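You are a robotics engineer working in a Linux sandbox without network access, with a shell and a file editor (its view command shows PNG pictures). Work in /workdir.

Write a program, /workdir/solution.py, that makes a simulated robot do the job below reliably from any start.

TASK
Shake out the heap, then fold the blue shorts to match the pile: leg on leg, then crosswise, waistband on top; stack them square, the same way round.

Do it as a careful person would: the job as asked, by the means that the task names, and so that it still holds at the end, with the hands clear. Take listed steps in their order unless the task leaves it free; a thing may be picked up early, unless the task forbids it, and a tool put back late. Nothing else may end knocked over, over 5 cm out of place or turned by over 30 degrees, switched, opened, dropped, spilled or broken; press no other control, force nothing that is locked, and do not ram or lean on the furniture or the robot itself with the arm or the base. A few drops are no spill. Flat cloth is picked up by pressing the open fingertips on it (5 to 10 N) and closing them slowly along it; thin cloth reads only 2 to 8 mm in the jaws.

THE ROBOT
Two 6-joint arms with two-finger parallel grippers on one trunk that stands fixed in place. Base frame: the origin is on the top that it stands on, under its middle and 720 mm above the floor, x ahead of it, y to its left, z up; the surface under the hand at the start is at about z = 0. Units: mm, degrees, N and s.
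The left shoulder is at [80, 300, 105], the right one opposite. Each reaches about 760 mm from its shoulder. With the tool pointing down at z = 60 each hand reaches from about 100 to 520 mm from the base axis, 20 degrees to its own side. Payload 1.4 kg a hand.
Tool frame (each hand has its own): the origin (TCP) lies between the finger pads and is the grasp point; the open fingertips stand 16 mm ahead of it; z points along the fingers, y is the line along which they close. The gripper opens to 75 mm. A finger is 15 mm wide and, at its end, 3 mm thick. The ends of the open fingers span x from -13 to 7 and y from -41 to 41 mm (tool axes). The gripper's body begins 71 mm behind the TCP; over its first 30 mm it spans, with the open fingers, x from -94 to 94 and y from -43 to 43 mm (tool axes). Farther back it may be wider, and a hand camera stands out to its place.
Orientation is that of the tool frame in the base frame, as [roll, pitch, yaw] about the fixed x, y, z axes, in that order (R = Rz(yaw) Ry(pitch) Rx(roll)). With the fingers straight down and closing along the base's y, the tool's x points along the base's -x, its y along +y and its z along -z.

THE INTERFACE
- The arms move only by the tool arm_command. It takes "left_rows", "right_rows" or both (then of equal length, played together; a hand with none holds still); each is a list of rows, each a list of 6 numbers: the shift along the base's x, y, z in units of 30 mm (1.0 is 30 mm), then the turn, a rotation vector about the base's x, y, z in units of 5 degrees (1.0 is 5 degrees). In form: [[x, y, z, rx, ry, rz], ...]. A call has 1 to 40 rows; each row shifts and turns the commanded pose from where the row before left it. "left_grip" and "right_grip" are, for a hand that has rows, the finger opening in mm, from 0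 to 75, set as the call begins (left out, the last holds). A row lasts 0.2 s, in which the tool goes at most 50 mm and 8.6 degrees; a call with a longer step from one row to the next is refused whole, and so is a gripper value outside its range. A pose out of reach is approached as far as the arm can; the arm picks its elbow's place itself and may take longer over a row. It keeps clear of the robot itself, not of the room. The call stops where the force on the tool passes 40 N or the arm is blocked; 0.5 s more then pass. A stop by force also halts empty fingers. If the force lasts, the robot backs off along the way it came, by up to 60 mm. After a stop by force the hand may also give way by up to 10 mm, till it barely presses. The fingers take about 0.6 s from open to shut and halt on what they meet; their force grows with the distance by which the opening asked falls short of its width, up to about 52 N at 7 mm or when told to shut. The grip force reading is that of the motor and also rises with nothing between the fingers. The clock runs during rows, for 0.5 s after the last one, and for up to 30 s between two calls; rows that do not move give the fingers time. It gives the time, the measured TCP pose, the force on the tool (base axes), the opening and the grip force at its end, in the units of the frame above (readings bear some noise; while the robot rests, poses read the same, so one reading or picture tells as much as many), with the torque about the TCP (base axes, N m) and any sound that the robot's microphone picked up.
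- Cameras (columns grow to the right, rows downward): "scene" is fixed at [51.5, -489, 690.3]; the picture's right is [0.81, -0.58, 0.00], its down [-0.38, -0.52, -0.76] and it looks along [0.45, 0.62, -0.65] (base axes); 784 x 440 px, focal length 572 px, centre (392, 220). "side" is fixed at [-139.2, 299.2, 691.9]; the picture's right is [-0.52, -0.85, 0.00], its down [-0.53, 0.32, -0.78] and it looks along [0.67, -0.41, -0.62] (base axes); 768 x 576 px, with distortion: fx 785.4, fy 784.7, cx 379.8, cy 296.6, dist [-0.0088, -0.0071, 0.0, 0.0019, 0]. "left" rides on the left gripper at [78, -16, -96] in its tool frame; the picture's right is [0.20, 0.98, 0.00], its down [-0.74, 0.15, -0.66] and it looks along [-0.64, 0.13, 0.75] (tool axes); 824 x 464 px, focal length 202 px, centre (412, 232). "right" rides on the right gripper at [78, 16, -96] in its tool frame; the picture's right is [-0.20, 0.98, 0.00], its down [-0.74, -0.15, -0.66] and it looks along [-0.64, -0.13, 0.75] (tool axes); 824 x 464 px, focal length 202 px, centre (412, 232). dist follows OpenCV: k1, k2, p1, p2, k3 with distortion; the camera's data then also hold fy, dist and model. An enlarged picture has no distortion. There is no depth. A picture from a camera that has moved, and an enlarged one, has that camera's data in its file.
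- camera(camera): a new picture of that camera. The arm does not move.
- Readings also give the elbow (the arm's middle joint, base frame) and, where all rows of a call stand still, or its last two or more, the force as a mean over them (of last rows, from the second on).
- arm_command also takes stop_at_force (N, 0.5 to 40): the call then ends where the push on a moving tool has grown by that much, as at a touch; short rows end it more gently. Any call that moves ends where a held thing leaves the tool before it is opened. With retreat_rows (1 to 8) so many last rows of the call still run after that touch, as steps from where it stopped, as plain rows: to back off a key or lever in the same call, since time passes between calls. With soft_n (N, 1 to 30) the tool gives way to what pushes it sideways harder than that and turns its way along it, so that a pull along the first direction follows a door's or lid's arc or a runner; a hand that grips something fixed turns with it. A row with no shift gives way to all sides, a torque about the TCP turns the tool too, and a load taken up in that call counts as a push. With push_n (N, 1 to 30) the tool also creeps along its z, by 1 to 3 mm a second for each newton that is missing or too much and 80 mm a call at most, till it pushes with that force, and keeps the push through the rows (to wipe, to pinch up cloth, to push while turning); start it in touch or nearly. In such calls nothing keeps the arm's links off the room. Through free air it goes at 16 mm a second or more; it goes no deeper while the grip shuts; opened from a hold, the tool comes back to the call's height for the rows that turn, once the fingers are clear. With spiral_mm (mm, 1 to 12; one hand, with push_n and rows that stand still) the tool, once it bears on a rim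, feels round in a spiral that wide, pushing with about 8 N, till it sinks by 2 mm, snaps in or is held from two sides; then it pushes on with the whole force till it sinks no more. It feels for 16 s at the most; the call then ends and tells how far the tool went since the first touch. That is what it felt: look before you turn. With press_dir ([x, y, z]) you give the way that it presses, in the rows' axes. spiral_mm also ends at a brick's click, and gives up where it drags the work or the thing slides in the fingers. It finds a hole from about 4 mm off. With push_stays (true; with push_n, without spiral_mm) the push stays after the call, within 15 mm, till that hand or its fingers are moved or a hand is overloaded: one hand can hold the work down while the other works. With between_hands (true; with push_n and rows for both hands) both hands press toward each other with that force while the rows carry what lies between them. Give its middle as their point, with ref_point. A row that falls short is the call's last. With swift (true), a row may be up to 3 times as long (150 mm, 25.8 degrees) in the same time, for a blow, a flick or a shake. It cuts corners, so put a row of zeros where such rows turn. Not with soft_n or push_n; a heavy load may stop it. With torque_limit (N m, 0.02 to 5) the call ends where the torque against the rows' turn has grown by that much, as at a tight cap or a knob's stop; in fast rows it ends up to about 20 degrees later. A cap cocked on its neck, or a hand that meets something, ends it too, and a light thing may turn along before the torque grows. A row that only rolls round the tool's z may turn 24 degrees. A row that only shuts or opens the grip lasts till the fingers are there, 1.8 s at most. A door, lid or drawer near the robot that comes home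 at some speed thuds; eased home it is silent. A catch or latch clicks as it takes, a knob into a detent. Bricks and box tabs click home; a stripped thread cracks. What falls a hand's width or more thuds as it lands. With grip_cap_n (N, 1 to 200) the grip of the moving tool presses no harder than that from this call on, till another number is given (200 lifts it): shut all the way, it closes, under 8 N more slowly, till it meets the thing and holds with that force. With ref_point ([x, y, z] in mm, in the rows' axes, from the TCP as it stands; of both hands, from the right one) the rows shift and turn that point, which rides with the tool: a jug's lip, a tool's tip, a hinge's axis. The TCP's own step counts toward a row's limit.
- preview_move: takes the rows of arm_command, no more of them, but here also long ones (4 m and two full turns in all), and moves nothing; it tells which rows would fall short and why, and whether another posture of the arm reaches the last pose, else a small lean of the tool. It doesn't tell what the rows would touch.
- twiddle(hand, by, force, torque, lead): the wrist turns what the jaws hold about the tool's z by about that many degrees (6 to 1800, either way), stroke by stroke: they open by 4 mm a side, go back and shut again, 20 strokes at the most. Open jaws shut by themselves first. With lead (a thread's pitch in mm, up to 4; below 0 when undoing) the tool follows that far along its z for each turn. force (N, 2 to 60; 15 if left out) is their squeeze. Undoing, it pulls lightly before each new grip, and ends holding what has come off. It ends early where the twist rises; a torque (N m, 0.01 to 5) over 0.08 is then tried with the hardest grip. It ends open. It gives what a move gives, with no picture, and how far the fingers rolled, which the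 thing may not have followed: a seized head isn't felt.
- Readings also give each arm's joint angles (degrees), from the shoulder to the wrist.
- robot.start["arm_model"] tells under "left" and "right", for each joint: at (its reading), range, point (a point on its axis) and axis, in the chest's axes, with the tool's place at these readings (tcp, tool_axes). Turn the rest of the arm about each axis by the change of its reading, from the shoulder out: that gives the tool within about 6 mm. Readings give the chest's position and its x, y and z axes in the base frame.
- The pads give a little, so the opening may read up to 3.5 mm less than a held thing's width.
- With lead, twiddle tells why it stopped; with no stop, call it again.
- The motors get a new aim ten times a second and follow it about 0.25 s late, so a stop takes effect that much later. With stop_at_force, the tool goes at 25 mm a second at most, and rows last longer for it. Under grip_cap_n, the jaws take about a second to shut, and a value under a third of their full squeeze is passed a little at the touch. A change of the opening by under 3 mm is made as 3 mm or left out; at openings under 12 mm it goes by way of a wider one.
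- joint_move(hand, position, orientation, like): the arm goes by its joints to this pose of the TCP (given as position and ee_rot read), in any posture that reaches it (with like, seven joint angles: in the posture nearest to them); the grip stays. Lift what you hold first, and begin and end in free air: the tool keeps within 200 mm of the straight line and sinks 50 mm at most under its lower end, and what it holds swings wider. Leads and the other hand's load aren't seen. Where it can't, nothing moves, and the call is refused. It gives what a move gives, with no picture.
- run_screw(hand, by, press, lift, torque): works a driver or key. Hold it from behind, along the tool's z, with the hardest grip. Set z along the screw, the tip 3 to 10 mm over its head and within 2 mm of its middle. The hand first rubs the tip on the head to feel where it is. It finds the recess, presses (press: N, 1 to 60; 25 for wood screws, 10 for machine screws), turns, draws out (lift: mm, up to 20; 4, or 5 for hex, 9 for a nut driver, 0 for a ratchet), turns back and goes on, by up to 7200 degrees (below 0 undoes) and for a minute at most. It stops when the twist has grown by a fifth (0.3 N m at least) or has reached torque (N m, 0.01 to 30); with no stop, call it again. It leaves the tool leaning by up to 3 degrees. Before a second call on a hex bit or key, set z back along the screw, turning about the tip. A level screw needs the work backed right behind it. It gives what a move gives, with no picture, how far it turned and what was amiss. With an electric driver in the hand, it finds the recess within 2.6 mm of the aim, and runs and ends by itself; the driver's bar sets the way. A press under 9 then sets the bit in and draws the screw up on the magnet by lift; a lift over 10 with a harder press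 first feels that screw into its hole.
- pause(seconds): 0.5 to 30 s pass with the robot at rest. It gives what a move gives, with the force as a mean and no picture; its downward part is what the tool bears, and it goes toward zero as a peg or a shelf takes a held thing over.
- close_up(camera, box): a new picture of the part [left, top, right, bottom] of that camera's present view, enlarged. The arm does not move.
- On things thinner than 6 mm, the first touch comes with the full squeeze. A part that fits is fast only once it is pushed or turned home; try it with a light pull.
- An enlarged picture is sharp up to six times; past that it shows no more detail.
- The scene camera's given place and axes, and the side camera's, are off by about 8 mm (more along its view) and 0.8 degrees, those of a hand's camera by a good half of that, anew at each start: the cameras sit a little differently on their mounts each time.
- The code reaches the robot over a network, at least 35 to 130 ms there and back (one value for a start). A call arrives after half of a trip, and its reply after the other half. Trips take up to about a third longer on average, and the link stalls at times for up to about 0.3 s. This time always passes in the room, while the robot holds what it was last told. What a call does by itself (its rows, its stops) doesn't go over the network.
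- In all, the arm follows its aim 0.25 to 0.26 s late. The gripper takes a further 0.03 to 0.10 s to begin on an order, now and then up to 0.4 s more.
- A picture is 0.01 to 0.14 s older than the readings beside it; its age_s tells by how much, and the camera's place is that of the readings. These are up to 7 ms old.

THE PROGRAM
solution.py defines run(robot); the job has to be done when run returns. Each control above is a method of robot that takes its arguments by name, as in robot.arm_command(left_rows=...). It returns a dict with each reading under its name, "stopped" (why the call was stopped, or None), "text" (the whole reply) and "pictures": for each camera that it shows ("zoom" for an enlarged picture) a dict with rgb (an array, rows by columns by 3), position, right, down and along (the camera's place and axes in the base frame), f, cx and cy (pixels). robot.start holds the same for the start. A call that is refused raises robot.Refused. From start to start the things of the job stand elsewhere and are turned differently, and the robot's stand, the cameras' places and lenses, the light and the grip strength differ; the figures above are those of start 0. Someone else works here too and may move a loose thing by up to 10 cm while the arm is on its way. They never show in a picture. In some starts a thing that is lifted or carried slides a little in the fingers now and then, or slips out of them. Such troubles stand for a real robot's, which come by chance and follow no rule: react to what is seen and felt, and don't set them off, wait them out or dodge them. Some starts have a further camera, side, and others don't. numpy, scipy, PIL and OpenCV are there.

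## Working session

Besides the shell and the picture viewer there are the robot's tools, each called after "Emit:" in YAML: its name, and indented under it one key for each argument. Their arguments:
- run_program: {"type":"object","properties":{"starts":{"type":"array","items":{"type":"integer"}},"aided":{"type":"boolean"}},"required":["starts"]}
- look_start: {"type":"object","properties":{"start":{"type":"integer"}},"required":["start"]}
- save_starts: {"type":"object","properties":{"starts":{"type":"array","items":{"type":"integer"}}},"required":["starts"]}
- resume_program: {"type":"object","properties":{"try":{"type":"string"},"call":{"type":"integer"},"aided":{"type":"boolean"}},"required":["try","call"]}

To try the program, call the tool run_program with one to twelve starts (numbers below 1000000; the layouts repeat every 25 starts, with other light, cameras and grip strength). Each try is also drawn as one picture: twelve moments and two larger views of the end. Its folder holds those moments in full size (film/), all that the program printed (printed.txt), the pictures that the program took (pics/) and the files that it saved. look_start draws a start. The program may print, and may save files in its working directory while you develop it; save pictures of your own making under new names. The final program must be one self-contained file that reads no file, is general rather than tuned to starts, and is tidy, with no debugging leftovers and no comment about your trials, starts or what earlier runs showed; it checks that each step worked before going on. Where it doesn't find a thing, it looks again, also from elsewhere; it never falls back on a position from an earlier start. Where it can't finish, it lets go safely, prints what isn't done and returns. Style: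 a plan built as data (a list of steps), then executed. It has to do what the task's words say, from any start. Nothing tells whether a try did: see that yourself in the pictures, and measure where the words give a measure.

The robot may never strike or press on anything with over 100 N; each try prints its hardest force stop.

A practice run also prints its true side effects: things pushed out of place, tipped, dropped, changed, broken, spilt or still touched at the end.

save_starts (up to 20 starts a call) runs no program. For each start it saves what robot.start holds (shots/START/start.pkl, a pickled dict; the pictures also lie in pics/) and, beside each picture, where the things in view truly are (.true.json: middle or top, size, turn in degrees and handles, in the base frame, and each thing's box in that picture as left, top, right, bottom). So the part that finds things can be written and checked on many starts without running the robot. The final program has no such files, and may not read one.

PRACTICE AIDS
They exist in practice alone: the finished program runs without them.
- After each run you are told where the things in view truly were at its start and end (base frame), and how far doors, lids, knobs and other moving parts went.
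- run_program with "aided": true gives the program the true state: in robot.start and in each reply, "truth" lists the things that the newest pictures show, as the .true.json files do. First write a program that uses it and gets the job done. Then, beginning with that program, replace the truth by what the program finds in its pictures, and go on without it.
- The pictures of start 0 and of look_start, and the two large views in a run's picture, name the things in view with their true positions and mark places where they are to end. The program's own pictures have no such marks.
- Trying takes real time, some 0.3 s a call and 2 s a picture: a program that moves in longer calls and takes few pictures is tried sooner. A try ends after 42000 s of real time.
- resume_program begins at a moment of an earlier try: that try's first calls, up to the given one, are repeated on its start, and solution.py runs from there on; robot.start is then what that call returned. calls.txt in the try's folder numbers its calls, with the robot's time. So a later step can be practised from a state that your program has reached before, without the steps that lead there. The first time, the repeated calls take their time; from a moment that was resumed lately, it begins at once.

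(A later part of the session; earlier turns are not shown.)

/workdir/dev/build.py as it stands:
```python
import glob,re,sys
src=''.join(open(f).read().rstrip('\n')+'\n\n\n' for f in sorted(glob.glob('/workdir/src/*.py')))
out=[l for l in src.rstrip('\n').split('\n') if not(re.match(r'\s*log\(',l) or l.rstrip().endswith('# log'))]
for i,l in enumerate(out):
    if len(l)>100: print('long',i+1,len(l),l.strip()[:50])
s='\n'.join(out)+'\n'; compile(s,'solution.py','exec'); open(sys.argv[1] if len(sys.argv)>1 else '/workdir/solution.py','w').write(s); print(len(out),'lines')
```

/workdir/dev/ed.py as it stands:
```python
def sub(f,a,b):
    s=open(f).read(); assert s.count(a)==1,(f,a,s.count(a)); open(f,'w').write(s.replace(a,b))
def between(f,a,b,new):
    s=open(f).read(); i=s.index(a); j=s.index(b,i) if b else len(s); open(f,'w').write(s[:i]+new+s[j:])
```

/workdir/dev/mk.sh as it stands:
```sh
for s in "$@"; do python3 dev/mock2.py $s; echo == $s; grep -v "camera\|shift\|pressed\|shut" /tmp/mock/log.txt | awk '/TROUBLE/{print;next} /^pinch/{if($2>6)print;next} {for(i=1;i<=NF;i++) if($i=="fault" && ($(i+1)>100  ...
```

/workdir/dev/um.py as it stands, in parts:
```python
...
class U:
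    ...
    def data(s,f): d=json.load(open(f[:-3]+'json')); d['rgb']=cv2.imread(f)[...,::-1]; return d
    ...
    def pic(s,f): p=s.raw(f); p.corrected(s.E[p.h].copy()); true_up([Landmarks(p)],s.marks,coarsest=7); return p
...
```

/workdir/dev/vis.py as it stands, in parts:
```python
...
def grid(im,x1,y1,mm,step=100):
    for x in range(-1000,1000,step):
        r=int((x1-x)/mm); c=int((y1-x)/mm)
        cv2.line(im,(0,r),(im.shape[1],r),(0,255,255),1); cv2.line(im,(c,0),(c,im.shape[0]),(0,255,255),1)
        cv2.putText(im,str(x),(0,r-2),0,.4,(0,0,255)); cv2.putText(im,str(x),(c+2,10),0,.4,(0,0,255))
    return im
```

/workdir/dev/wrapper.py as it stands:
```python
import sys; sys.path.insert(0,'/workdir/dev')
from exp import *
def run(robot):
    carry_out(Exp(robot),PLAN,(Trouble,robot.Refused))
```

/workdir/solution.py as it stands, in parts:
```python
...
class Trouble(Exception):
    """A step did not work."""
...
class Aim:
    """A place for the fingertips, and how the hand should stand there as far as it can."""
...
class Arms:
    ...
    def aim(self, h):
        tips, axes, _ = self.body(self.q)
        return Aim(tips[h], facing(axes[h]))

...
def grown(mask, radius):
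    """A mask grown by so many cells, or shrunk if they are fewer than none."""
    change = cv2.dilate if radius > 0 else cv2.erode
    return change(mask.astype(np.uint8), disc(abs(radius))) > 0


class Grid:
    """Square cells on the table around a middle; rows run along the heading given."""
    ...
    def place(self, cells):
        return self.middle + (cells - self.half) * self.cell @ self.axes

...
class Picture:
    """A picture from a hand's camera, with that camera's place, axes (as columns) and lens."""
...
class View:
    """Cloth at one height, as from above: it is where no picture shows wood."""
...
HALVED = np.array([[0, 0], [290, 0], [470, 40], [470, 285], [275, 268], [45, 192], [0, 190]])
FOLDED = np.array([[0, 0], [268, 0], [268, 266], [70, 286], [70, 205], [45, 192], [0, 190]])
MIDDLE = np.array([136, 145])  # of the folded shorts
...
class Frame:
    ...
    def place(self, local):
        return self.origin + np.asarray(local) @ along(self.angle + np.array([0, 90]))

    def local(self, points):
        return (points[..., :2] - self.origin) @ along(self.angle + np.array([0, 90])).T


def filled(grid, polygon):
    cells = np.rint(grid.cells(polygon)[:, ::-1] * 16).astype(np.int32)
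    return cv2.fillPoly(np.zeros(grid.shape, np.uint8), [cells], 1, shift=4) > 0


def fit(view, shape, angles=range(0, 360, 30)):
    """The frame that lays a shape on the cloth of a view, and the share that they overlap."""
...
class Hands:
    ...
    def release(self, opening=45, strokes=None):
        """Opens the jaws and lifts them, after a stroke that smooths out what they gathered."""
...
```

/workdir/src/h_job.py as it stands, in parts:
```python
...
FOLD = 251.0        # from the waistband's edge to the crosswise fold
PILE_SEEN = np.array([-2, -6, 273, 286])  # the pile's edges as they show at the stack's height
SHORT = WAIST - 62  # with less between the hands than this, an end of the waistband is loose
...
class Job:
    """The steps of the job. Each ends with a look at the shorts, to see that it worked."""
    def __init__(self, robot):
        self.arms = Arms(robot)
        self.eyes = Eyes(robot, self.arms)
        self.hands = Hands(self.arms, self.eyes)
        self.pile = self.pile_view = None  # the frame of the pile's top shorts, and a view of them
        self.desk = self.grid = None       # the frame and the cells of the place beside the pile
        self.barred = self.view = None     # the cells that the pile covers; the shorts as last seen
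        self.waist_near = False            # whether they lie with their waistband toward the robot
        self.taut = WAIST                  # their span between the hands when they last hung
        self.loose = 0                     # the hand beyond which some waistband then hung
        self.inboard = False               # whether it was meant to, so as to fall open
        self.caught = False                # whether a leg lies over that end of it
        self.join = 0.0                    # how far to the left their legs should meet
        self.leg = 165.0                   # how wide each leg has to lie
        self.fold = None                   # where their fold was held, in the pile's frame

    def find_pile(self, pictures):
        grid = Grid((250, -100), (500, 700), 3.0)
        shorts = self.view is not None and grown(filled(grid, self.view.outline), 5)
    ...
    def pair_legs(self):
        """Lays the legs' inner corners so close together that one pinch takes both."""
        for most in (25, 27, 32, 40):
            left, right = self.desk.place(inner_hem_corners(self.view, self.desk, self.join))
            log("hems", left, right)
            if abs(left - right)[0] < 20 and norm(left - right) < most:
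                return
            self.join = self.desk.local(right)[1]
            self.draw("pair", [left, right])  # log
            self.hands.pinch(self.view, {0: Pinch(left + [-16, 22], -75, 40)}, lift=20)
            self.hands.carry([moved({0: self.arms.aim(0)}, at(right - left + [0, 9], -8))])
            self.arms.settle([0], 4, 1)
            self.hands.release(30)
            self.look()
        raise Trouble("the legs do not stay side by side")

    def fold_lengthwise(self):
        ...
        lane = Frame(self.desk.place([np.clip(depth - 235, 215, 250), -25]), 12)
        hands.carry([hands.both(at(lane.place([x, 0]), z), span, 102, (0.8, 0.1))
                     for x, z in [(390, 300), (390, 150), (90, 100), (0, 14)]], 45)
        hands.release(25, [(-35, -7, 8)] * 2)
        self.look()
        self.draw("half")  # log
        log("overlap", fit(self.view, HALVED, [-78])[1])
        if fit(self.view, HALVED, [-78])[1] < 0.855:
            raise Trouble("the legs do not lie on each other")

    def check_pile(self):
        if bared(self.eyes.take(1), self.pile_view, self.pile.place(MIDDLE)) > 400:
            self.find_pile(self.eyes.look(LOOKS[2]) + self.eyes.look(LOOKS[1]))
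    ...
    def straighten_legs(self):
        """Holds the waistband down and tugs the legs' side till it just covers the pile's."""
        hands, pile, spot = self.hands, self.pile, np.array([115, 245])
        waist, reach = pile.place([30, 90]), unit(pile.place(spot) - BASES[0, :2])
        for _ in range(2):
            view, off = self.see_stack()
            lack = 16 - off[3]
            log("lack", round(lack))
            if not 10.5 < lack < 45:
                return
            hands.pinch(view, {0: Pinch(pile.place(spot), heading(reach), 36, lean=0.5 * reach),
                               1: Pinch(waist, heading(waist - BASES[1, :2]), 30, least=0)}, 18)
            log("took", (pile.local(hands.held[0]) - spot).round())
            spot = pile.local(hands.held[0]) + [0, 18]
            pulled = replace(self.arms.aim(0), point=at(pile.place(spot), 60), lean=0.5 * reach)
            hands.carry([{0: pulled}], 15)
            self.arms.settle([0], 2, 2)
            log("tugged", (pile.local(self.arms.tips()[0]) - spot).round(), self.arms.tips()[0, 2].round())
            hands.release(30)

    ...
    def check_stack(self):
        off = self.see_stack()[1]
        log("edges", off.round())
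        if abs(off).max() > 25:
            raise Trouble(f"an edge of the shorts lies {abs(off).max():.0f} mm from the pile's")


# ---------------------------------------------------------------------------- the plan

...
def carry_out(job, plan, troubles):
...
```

View /workdir/view/b.jpg

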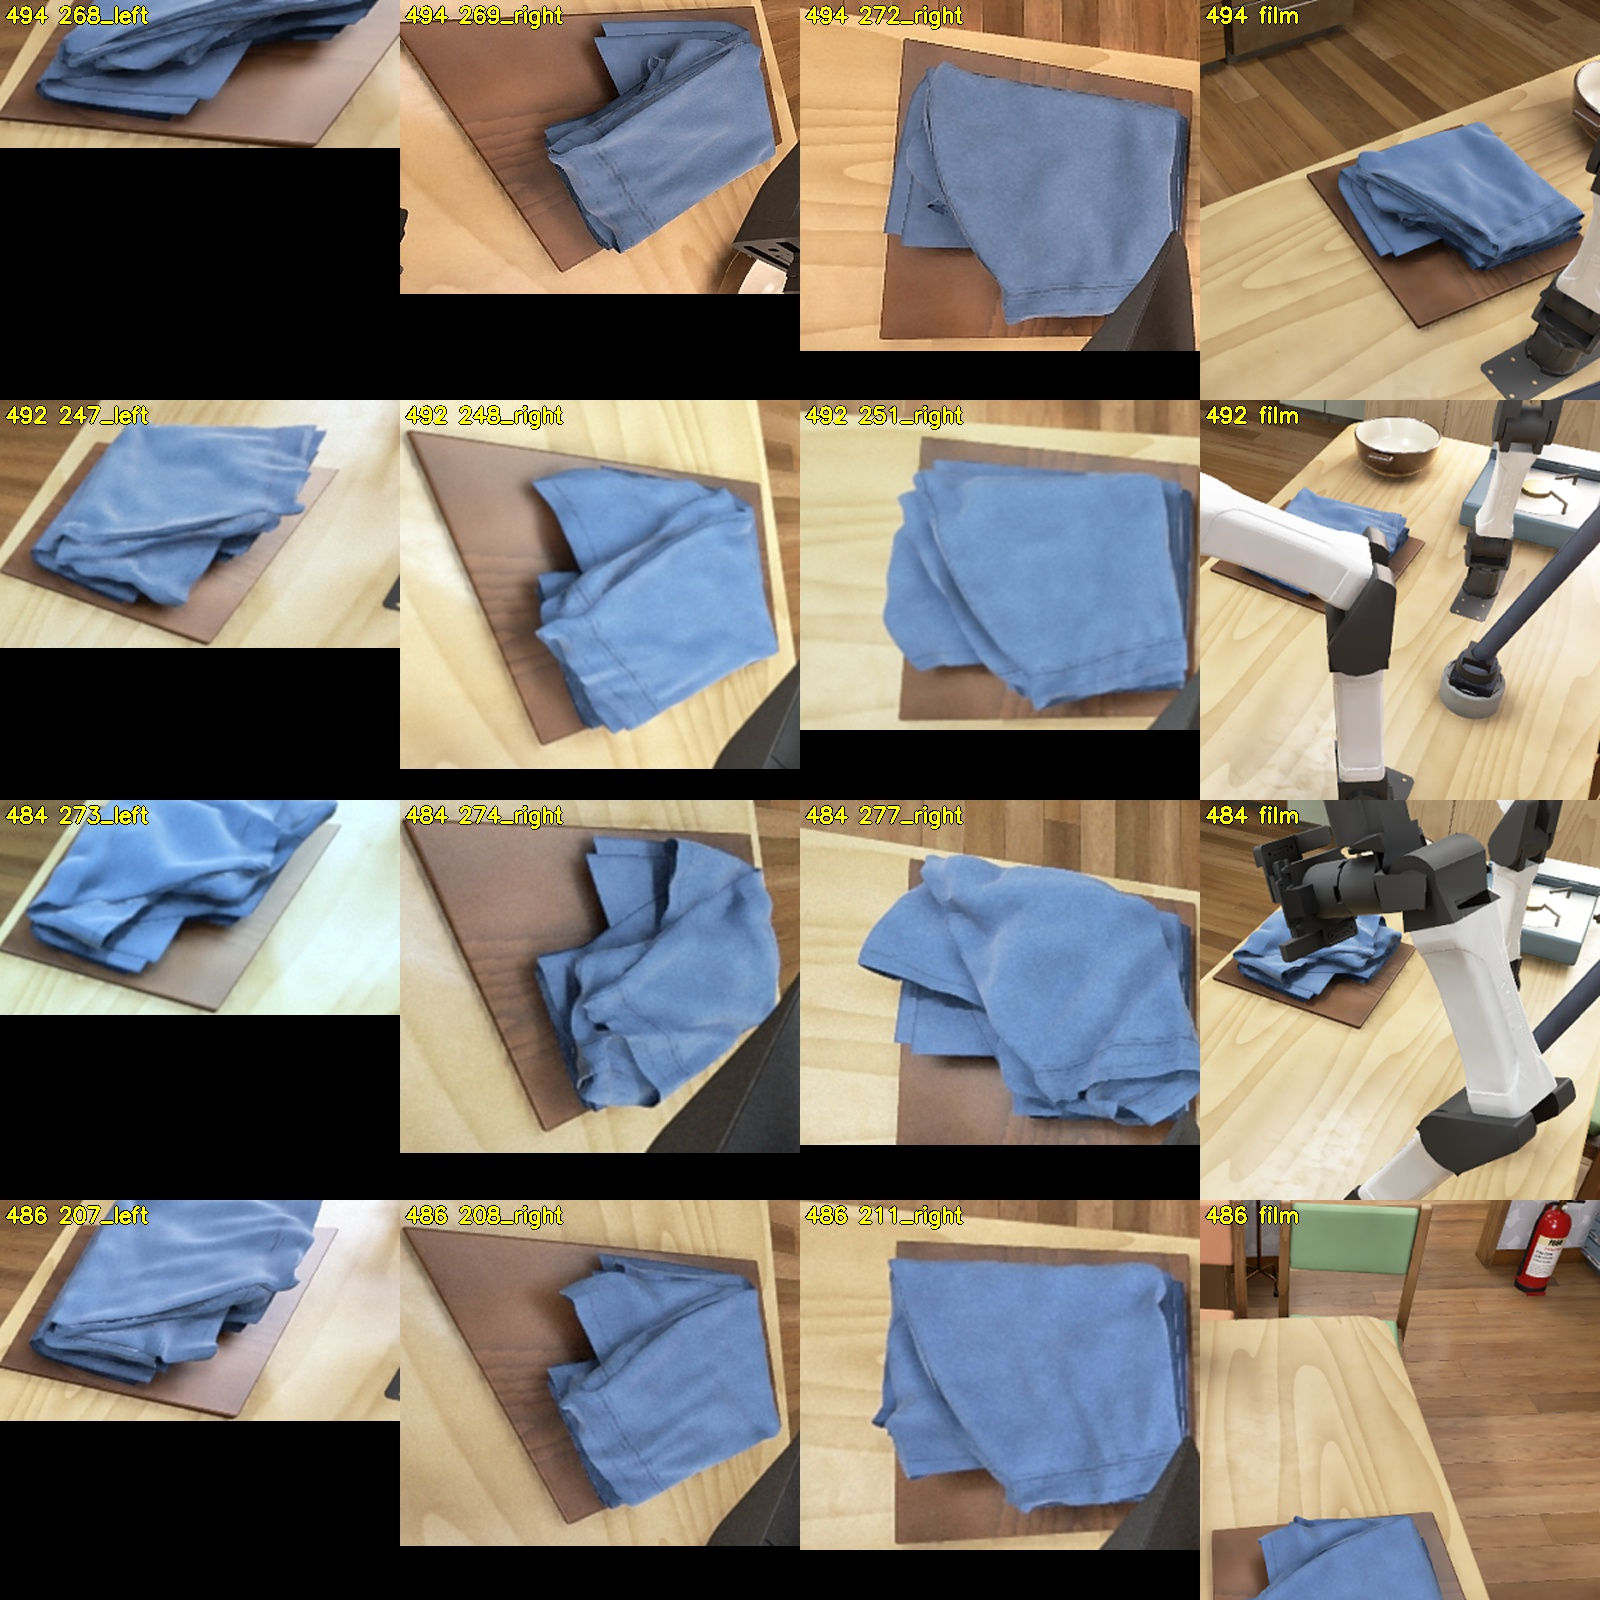

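View /workdir/view/a.jpg

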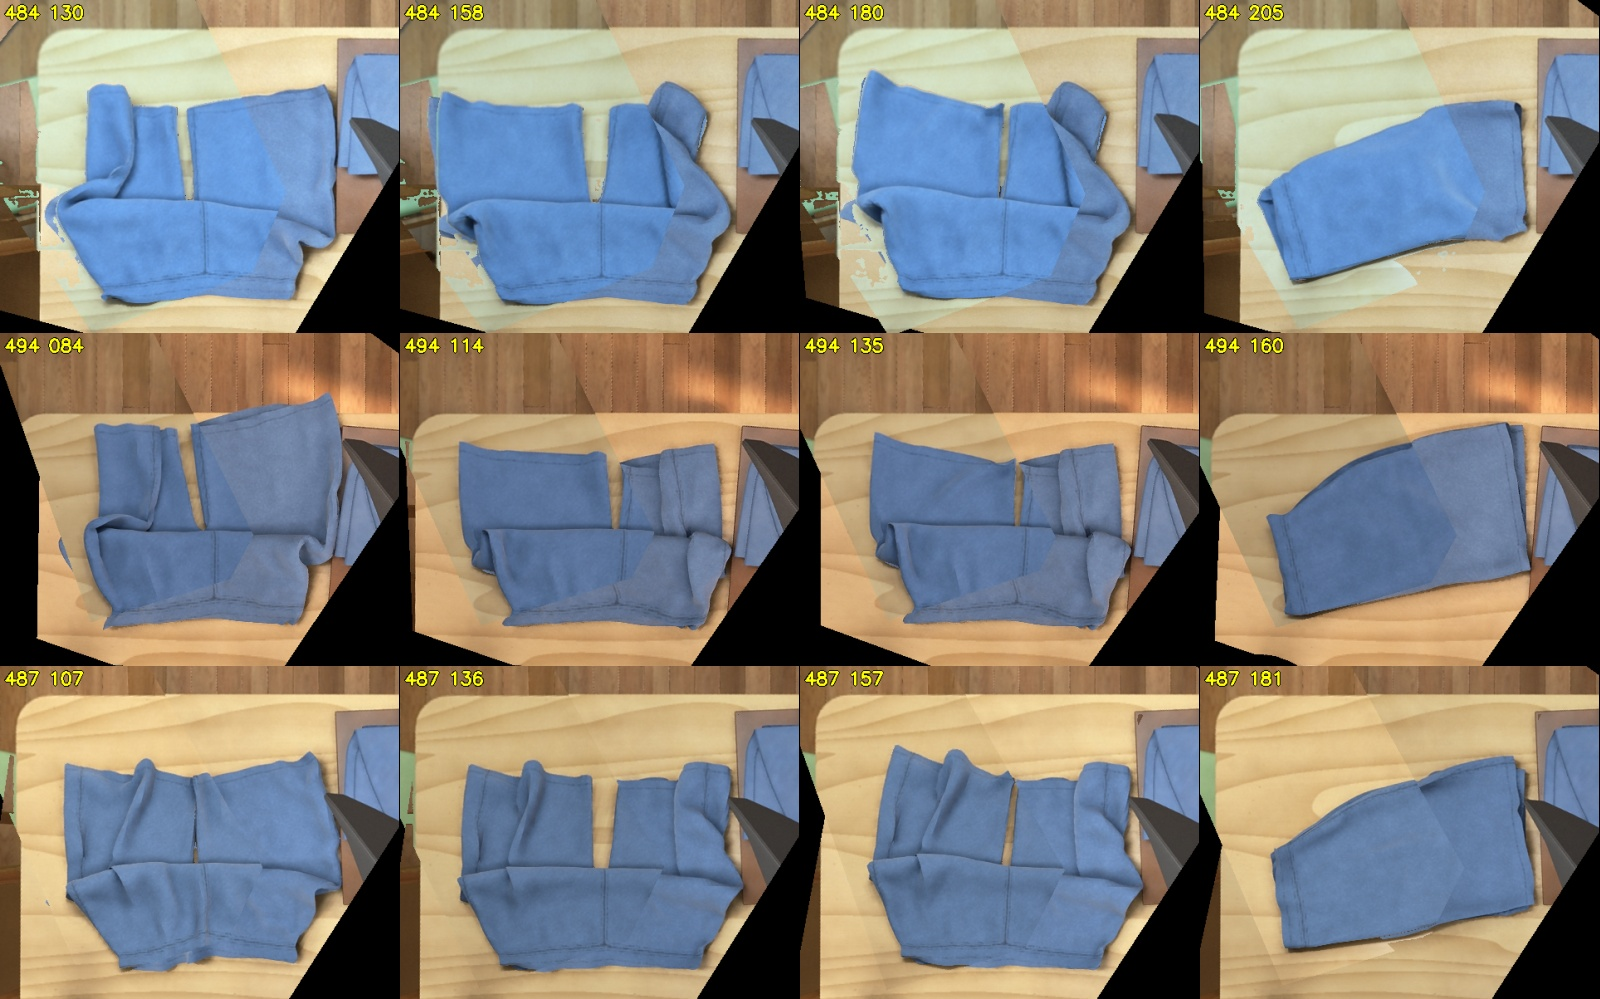

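```bash
cd /workdir; for s in $(seq 484 495); do echo $s $(stat -c %y runs/064_start$s/solution.py | cut -c12-19) $(stat -c %y $(ls -tr runs/064_start$s/pics/*.png | head -1) | cut -c12-19) $(stat -c %y runs/064_start$s/film.png | cut -c12-19); done
cat > dev/uh.py <<'E'
import sys; sys.path.insert(0,'/workdir/dev')
from um import *
def g(a):
    try:
        u=U(*a); Z=[i for i,f in enumerate(u.F) if 'zoom' in f][::2]; i=Z[-1]; P=[]
        for k in (0,1):
            p=u.pic(u.F[i-2+k]); z=Picture(u.data(u.F[i+k]),p.h,p.q,p.home); z.place,z.axes,z.wood_blue=p.place,p.axes,p.wood_blue; P.append(z)
        desk=Frame(np.array([0,np.clip(u.pile.place(MIDDLE)[1]+410,-40,175)]),0); grid=Grid(desk.place([400,0]),(340,360),2.0)
        v=View(grid,P,barred=grown(filled(grid,u.pile.place(FOLDED)),14)); fr,o=fit(v,HALVED,[-78]); c=fr.local(v.points)
        return f'{a[1]} overlap {o:.3f} area {len(c)*4/100:.0f}'
    except Exception as e: return f'{a[1]} {e!r}'
if __name__=='__main__':
    from multiprocessing import Pool
    A=[('064',s) for s in range(484,496) if s!=488]+[('061',s) for s in range(473,484)]+[('057',s) for s in range(460,472) if s not in (463,469)]
    with Pool(2) as p: print(*p.map(g,A,1),sep='\n')
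E
timeout 110 python3 dev/uh.py
```

```text
484 05:44:04 00:00:00 00:00:00
485 05:44:40 00:00:00 00:00:00
486 05:44:39 00:00:00 00:00:00
487 05:44:04 00:00:00 00:00:00
488 05:44:05 00:00:00 00:00:00
489 05:44:36 00:00:00 00:00:00
490 05:44:42 00:00:00 00:00:00
491 05:44:05 00:00:00 00:00:00
492 05:44:38 00:00:00 00:00:00
493 05:44:38 00:00:00 00:00:00
494 05:44:03 00:00:00 00:00:00
495 05:44:04 00:00:00 00:00:00
484 overlap 0.900 area 1046
485 overlap 0.935 area 1185
486 overlap 0.926 area 1145
487 overlap 0.926 area 1179
489 overlap 0.907 area 1169
490 overlap 0.922 area 1151
491 overlap 0.927 area 1166
492 overlap 0.913 area 1164
493 overlap 0.918 area 1184
494 overlap 0.917 area 1158
495 overlap 0.928 area 1157
473 overlap 0.914 area 1176
474 overlap 0.918 area 1165
475 overlap 0.939 area 1146
476 overlap 0.928 area 1142
477 overlap 0.928 area 1152
478 overlap 0.913 area 1171
479 overlap 0.881 area 1092
480 overlap 0.921 area 1144
481 overlap 0.935 area 1167
482 overlap 0.901 area 1205
483 overlap 0.915 area 1125
460 overlap 0.923 area 1120
461 overlap 0.905 area 1152
462 overlap 0.934 area 1152
464 overlap 0.901 area 1186
465 overlap 0.931 area 1163
466 overlap 0.911 area 1153
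467 overlap 0.915 area 1163
468 overlap 0.934 area 1163
470 overlap 0.914 area 1138
471 overlap 0.939 area 1152
```

```bash
cd /workdir; for d in runs/055_start389 runs/056_start446 runs/057_start460 runs/060_start469 runs/061_start472; do echo $d $(stat -c %y $d/solution.py | cut -c6-19) dir $(stat -c %y $d | cut -c6-19) $(tail -1 $d/calls.txt); done
cat > /tmp/e.py <<'E'
import sys; sys.path.insert(0,'/workdir/dev')
from ed import sub
f='src/h_job.py'
sub(f,'''PILE_SEEN = np''','''HALF_AREA = 1.07e5  # the least that the shorts cover when they lie flat, leg on leg
PILE_SEEN = np''')
sub(f,'''            raise Trouble("the legs do not lie on each other")
''','''            raise Trouble("the legs do not lie on each other")
        if len(self.view.points) * self.grid.cell ** 2 < HALF_AREA:
            raise Trouble("a part of the shorts lies tucked in")
''')
sub(f,'''in the pile's frame

    def find_pile''','''in the pile's frame
        self.lacking = False               # whether their legs' side still has to be tugged out

    def find_pile''')
sub(f,'''            if not 10.5 < lack < 45:
                return
''','''            self.lacking = 10.5 < lack < 45
            if not self.lacking:
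                return
''')
sub(f,'''            hands.release(30)

    def smooth''','''            hands.release(30)
            self.lacking = False

    def smooth''')
sub(f,'''mm from the pile's")
''','''mm from the pile's")
        if self.lacking:
            raise Trouble("the legs' side was not drawn out over the pile's")
''')
E
python3 /tmp/e.py; grep -n -A16 "^class Grid" src/*.py | cut -c1-150; grep -n "self.points" src/*.py | cut -c1-170
```

```text
runs/055_start389 01-02 21:55:59 dir 01-02 22:50:40 221 382.4 s close_up
runs/056_start446 01-02 22:51:36 dir 01-02 23:26:24 167 261.9 s arm_command
runs/057_start460 01-03 00:24:34 dir 01-03 01:54:05 255 375.6 s camera
runs/060_start469 01-03 02:50:22 dir 01-03 03:20:27 154 256.9 s close_up
runs/061_start472 01-03 03:37:52 dir 01-03 03:38:51 37 36.4 s arm_command
src/c_pics.py:23:class Grid:
src/c_pics.py-24-    """Square cells on the table around a middle; rows run along the heading given."""
src/c_pics.py-25-
src/c_pics.py-26-    def __init__(self, middle, half, cell, angle=0.0):
src/c_pics.py-27-        self.middle, self.cell = np.asarray(middle, float)[:2], cell
src/c_pics.py-28-        self.axes = np.array([along(angle), along(angle + 90)])
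src/c_pics.py-29-        self.half = (np.ones(2) * half / cell).astype(int)
src/c_pics.py-30-        self.shape = tuple(2 * self.half + 1)
src/c_pics.py-31-        self.points = self.place(np.stack(np.indices(self.shape), -1))
src/c_pics.py-32-
src/c_pics.py-33-    def place(self, cells):
src/c_pics.py-34-        return self.middle + (cells - self.half) * self.cell @ self.axes
src/c_pics.py-35-
src/c_pics.py-36-    def cells(self, points):
src/c_pics.py-37-        return (np.asarray(points)[..., :2] - self.middle) @ self.axes.T / self.cell + self.half
src/c_pics.py-38-
src/c_pics.py-39-    def raised(self, z):
src/c_pics.py:31:        self.points = self.place(np.stack(np.indices(self.shape), -1))
src/c_pics.py:40:        return np.dstack([self.points, np.zeros(self.shape) + z])
src/c_pics.py:135:        self.points = grid.points[self.cloth]
src/c_pics.py:136:        self.area = len(self.points) * grid.cell ** 2
```

Emit:
save_starts:
  starts: [496,497,498]

```text
shots/496: start.pkl, pics/000_scene.true.json, pics/000_right.true.json, pics/000_left.true.json, pics/000_side.true.json
shots/497: start.pkl, pics/000_scene.true.json, pics/000_right.true.json, pics/000_left.true.json, pics/000_side.true.json
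shots/498: start.pkl, pics/000_scene.true.json, pics/000_right.true.json, pics/000_left.true.json, pics/000_side.true.json
```

```bash
cd /workdir; python3 - <<'E'
import sys; sys.path.insert(0,'/workdir/dev')
from ed import sub
sub('src/h_job.py','if len(self.view.points) * self.grid.cell ** 2 < HALF_AREA:','if self.view.area < HALF_AREA:')
E
python3 dev/build.py; diff old/solution_062.py solution.py; cp solution.py /tmp/sol065.py
cp dev/wrapper.py solution.py; timeout 200 sh dev/mk.sh 0 7 | grep -v '^pinch' | tail -12; python3 dev/build.py; cmp solution.py /tmp/sol065.py && echo rebuilt
cat > /tmp/t.py <<'E'
import sys; sys.path.insert(0,'/workdir'); sys.path.insert(0,'/workdir/dev')
import numpy as np, solution as S
from unittest.mock import MagicMock
def job(off,miss):
    j=S.Job.__new__(S.Job); j.lacking=False; j.pile=S.Frame(np.array([250.,-450.]),0)
    j.hands=MagicMock(); j.hands.lifts=0; j.hands.held={0:np.array([365.,-205.])}; j.arms=MagicMock(); j.arms.reading={'time_s':300}
    j.arms.aim.return_value=S.Aim(np.zeros(3),0) if hasattr(S,'Aim') else None
    offs=iter(off); j.see_stack=lambda:(None,np.array([0,0,0,next(offs)])); j.let_go=lambda t:True; j.withdraw=lambda t:None; j.look_again=lambda:None
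    m=iter(miss)
    def pinch(*a,**k):
        if next(m): raise S.Trouble('the jaws did not catch all of the cloth')
    j.hands.pinch=pinch; return j
plan=[s for s in S.PLAN if s.action in (S.Job.straighten_legs,S.Job.check_stack)]
for name,off,miss in [('no tug needed',[9,9],[]),('one tug',[0,9,9],[0]),('two tugs',[0,0,5],[0,0]),('miss, then tug',[0,0,9,9],[1,0]),('two misses (as in 494)',[0,0,0],[1,1])]:
    print('--',name); S.carry_out(job(off,miss),plan,(S.Trouble,))
E
python3 /tmp/t.py; python3 -m pyflakes solution.py 2>/dev/null; awk 'length>100' solution.py | wc -l; grep -n -E "open\(|pickle|truth|log\(|\.draw\(|peek" solution.py
```

```text
1549 lines
1110a1111
> HALF_AREA = 1.07e5  # the least that the shorts cover when they lie flat, leg on leg
1135a1137
>         self.lacking = False               # whether their legs' side still has to be tugged out
1363a1366,1367
>         if self.view.area < HALF_AREA:
>             raise Trouble("a part of the shorts lies tucked in")
1462c1466,1467
<             if not 10.5 < lack < 45:
---
>             self.lacking = 10.5 < lack < 45
>             if not self.lacking:
1470a1476
>             self.lacking = False
1480a1487,1488
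>         if self.lacking:
>             raise Trouble("the legs' side was not drawn out over the pile's")
The shorts lie folded on the pile.
== 0
The shorts lie folded on the pile.
== 7
1549 lines
rebuilt
-- no tug needed
The shorts lie folded on the pile.
-- one tug
The shorts lie folded on the pile.
-- two tugs
The shorts lie folded on the pile.
-- miss, then tug
Could not lay the legs' side on the pile's: the jaws did not catch all of the cloth.
The shorts lie folded on the pile.
-- two misses (as in 494)
Could not lay the legs' side on the pile's: the jaws did not catch all of the cloth.
Could not lay the legs' side on the pile's: the jaws did not catch all of the cloth.
Could not have the stack square: the legs' side was not drawn out over the pile's.
Not done: have the stack square.
0
401:    return np.log(2 * rgb[..., 2] / (rgb[..., 0] + rgb[..., 1]))
513:        shade = blurred(np.log(self.sample(points)[0][..., 1:].sum(-1) + 10), 1)
559:            shade = blurred(np.log(rgb[..., 1:].sum(-1) + 10), 1)
582:        self.grey = cv2.GaussianBlur(np.log(picture.rgb @ np.float32([0.5, 0.3, 0.2]) + 20),
676:    light = np.log(np.max([picture.rgb.max(-1) for picture in pictures], 0) + np.float32(40))
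847:        shade = np.log(rgb[..., 1:].sum(-1) + 10).reshape(patches.shape[:-1]).mean(-1)
```

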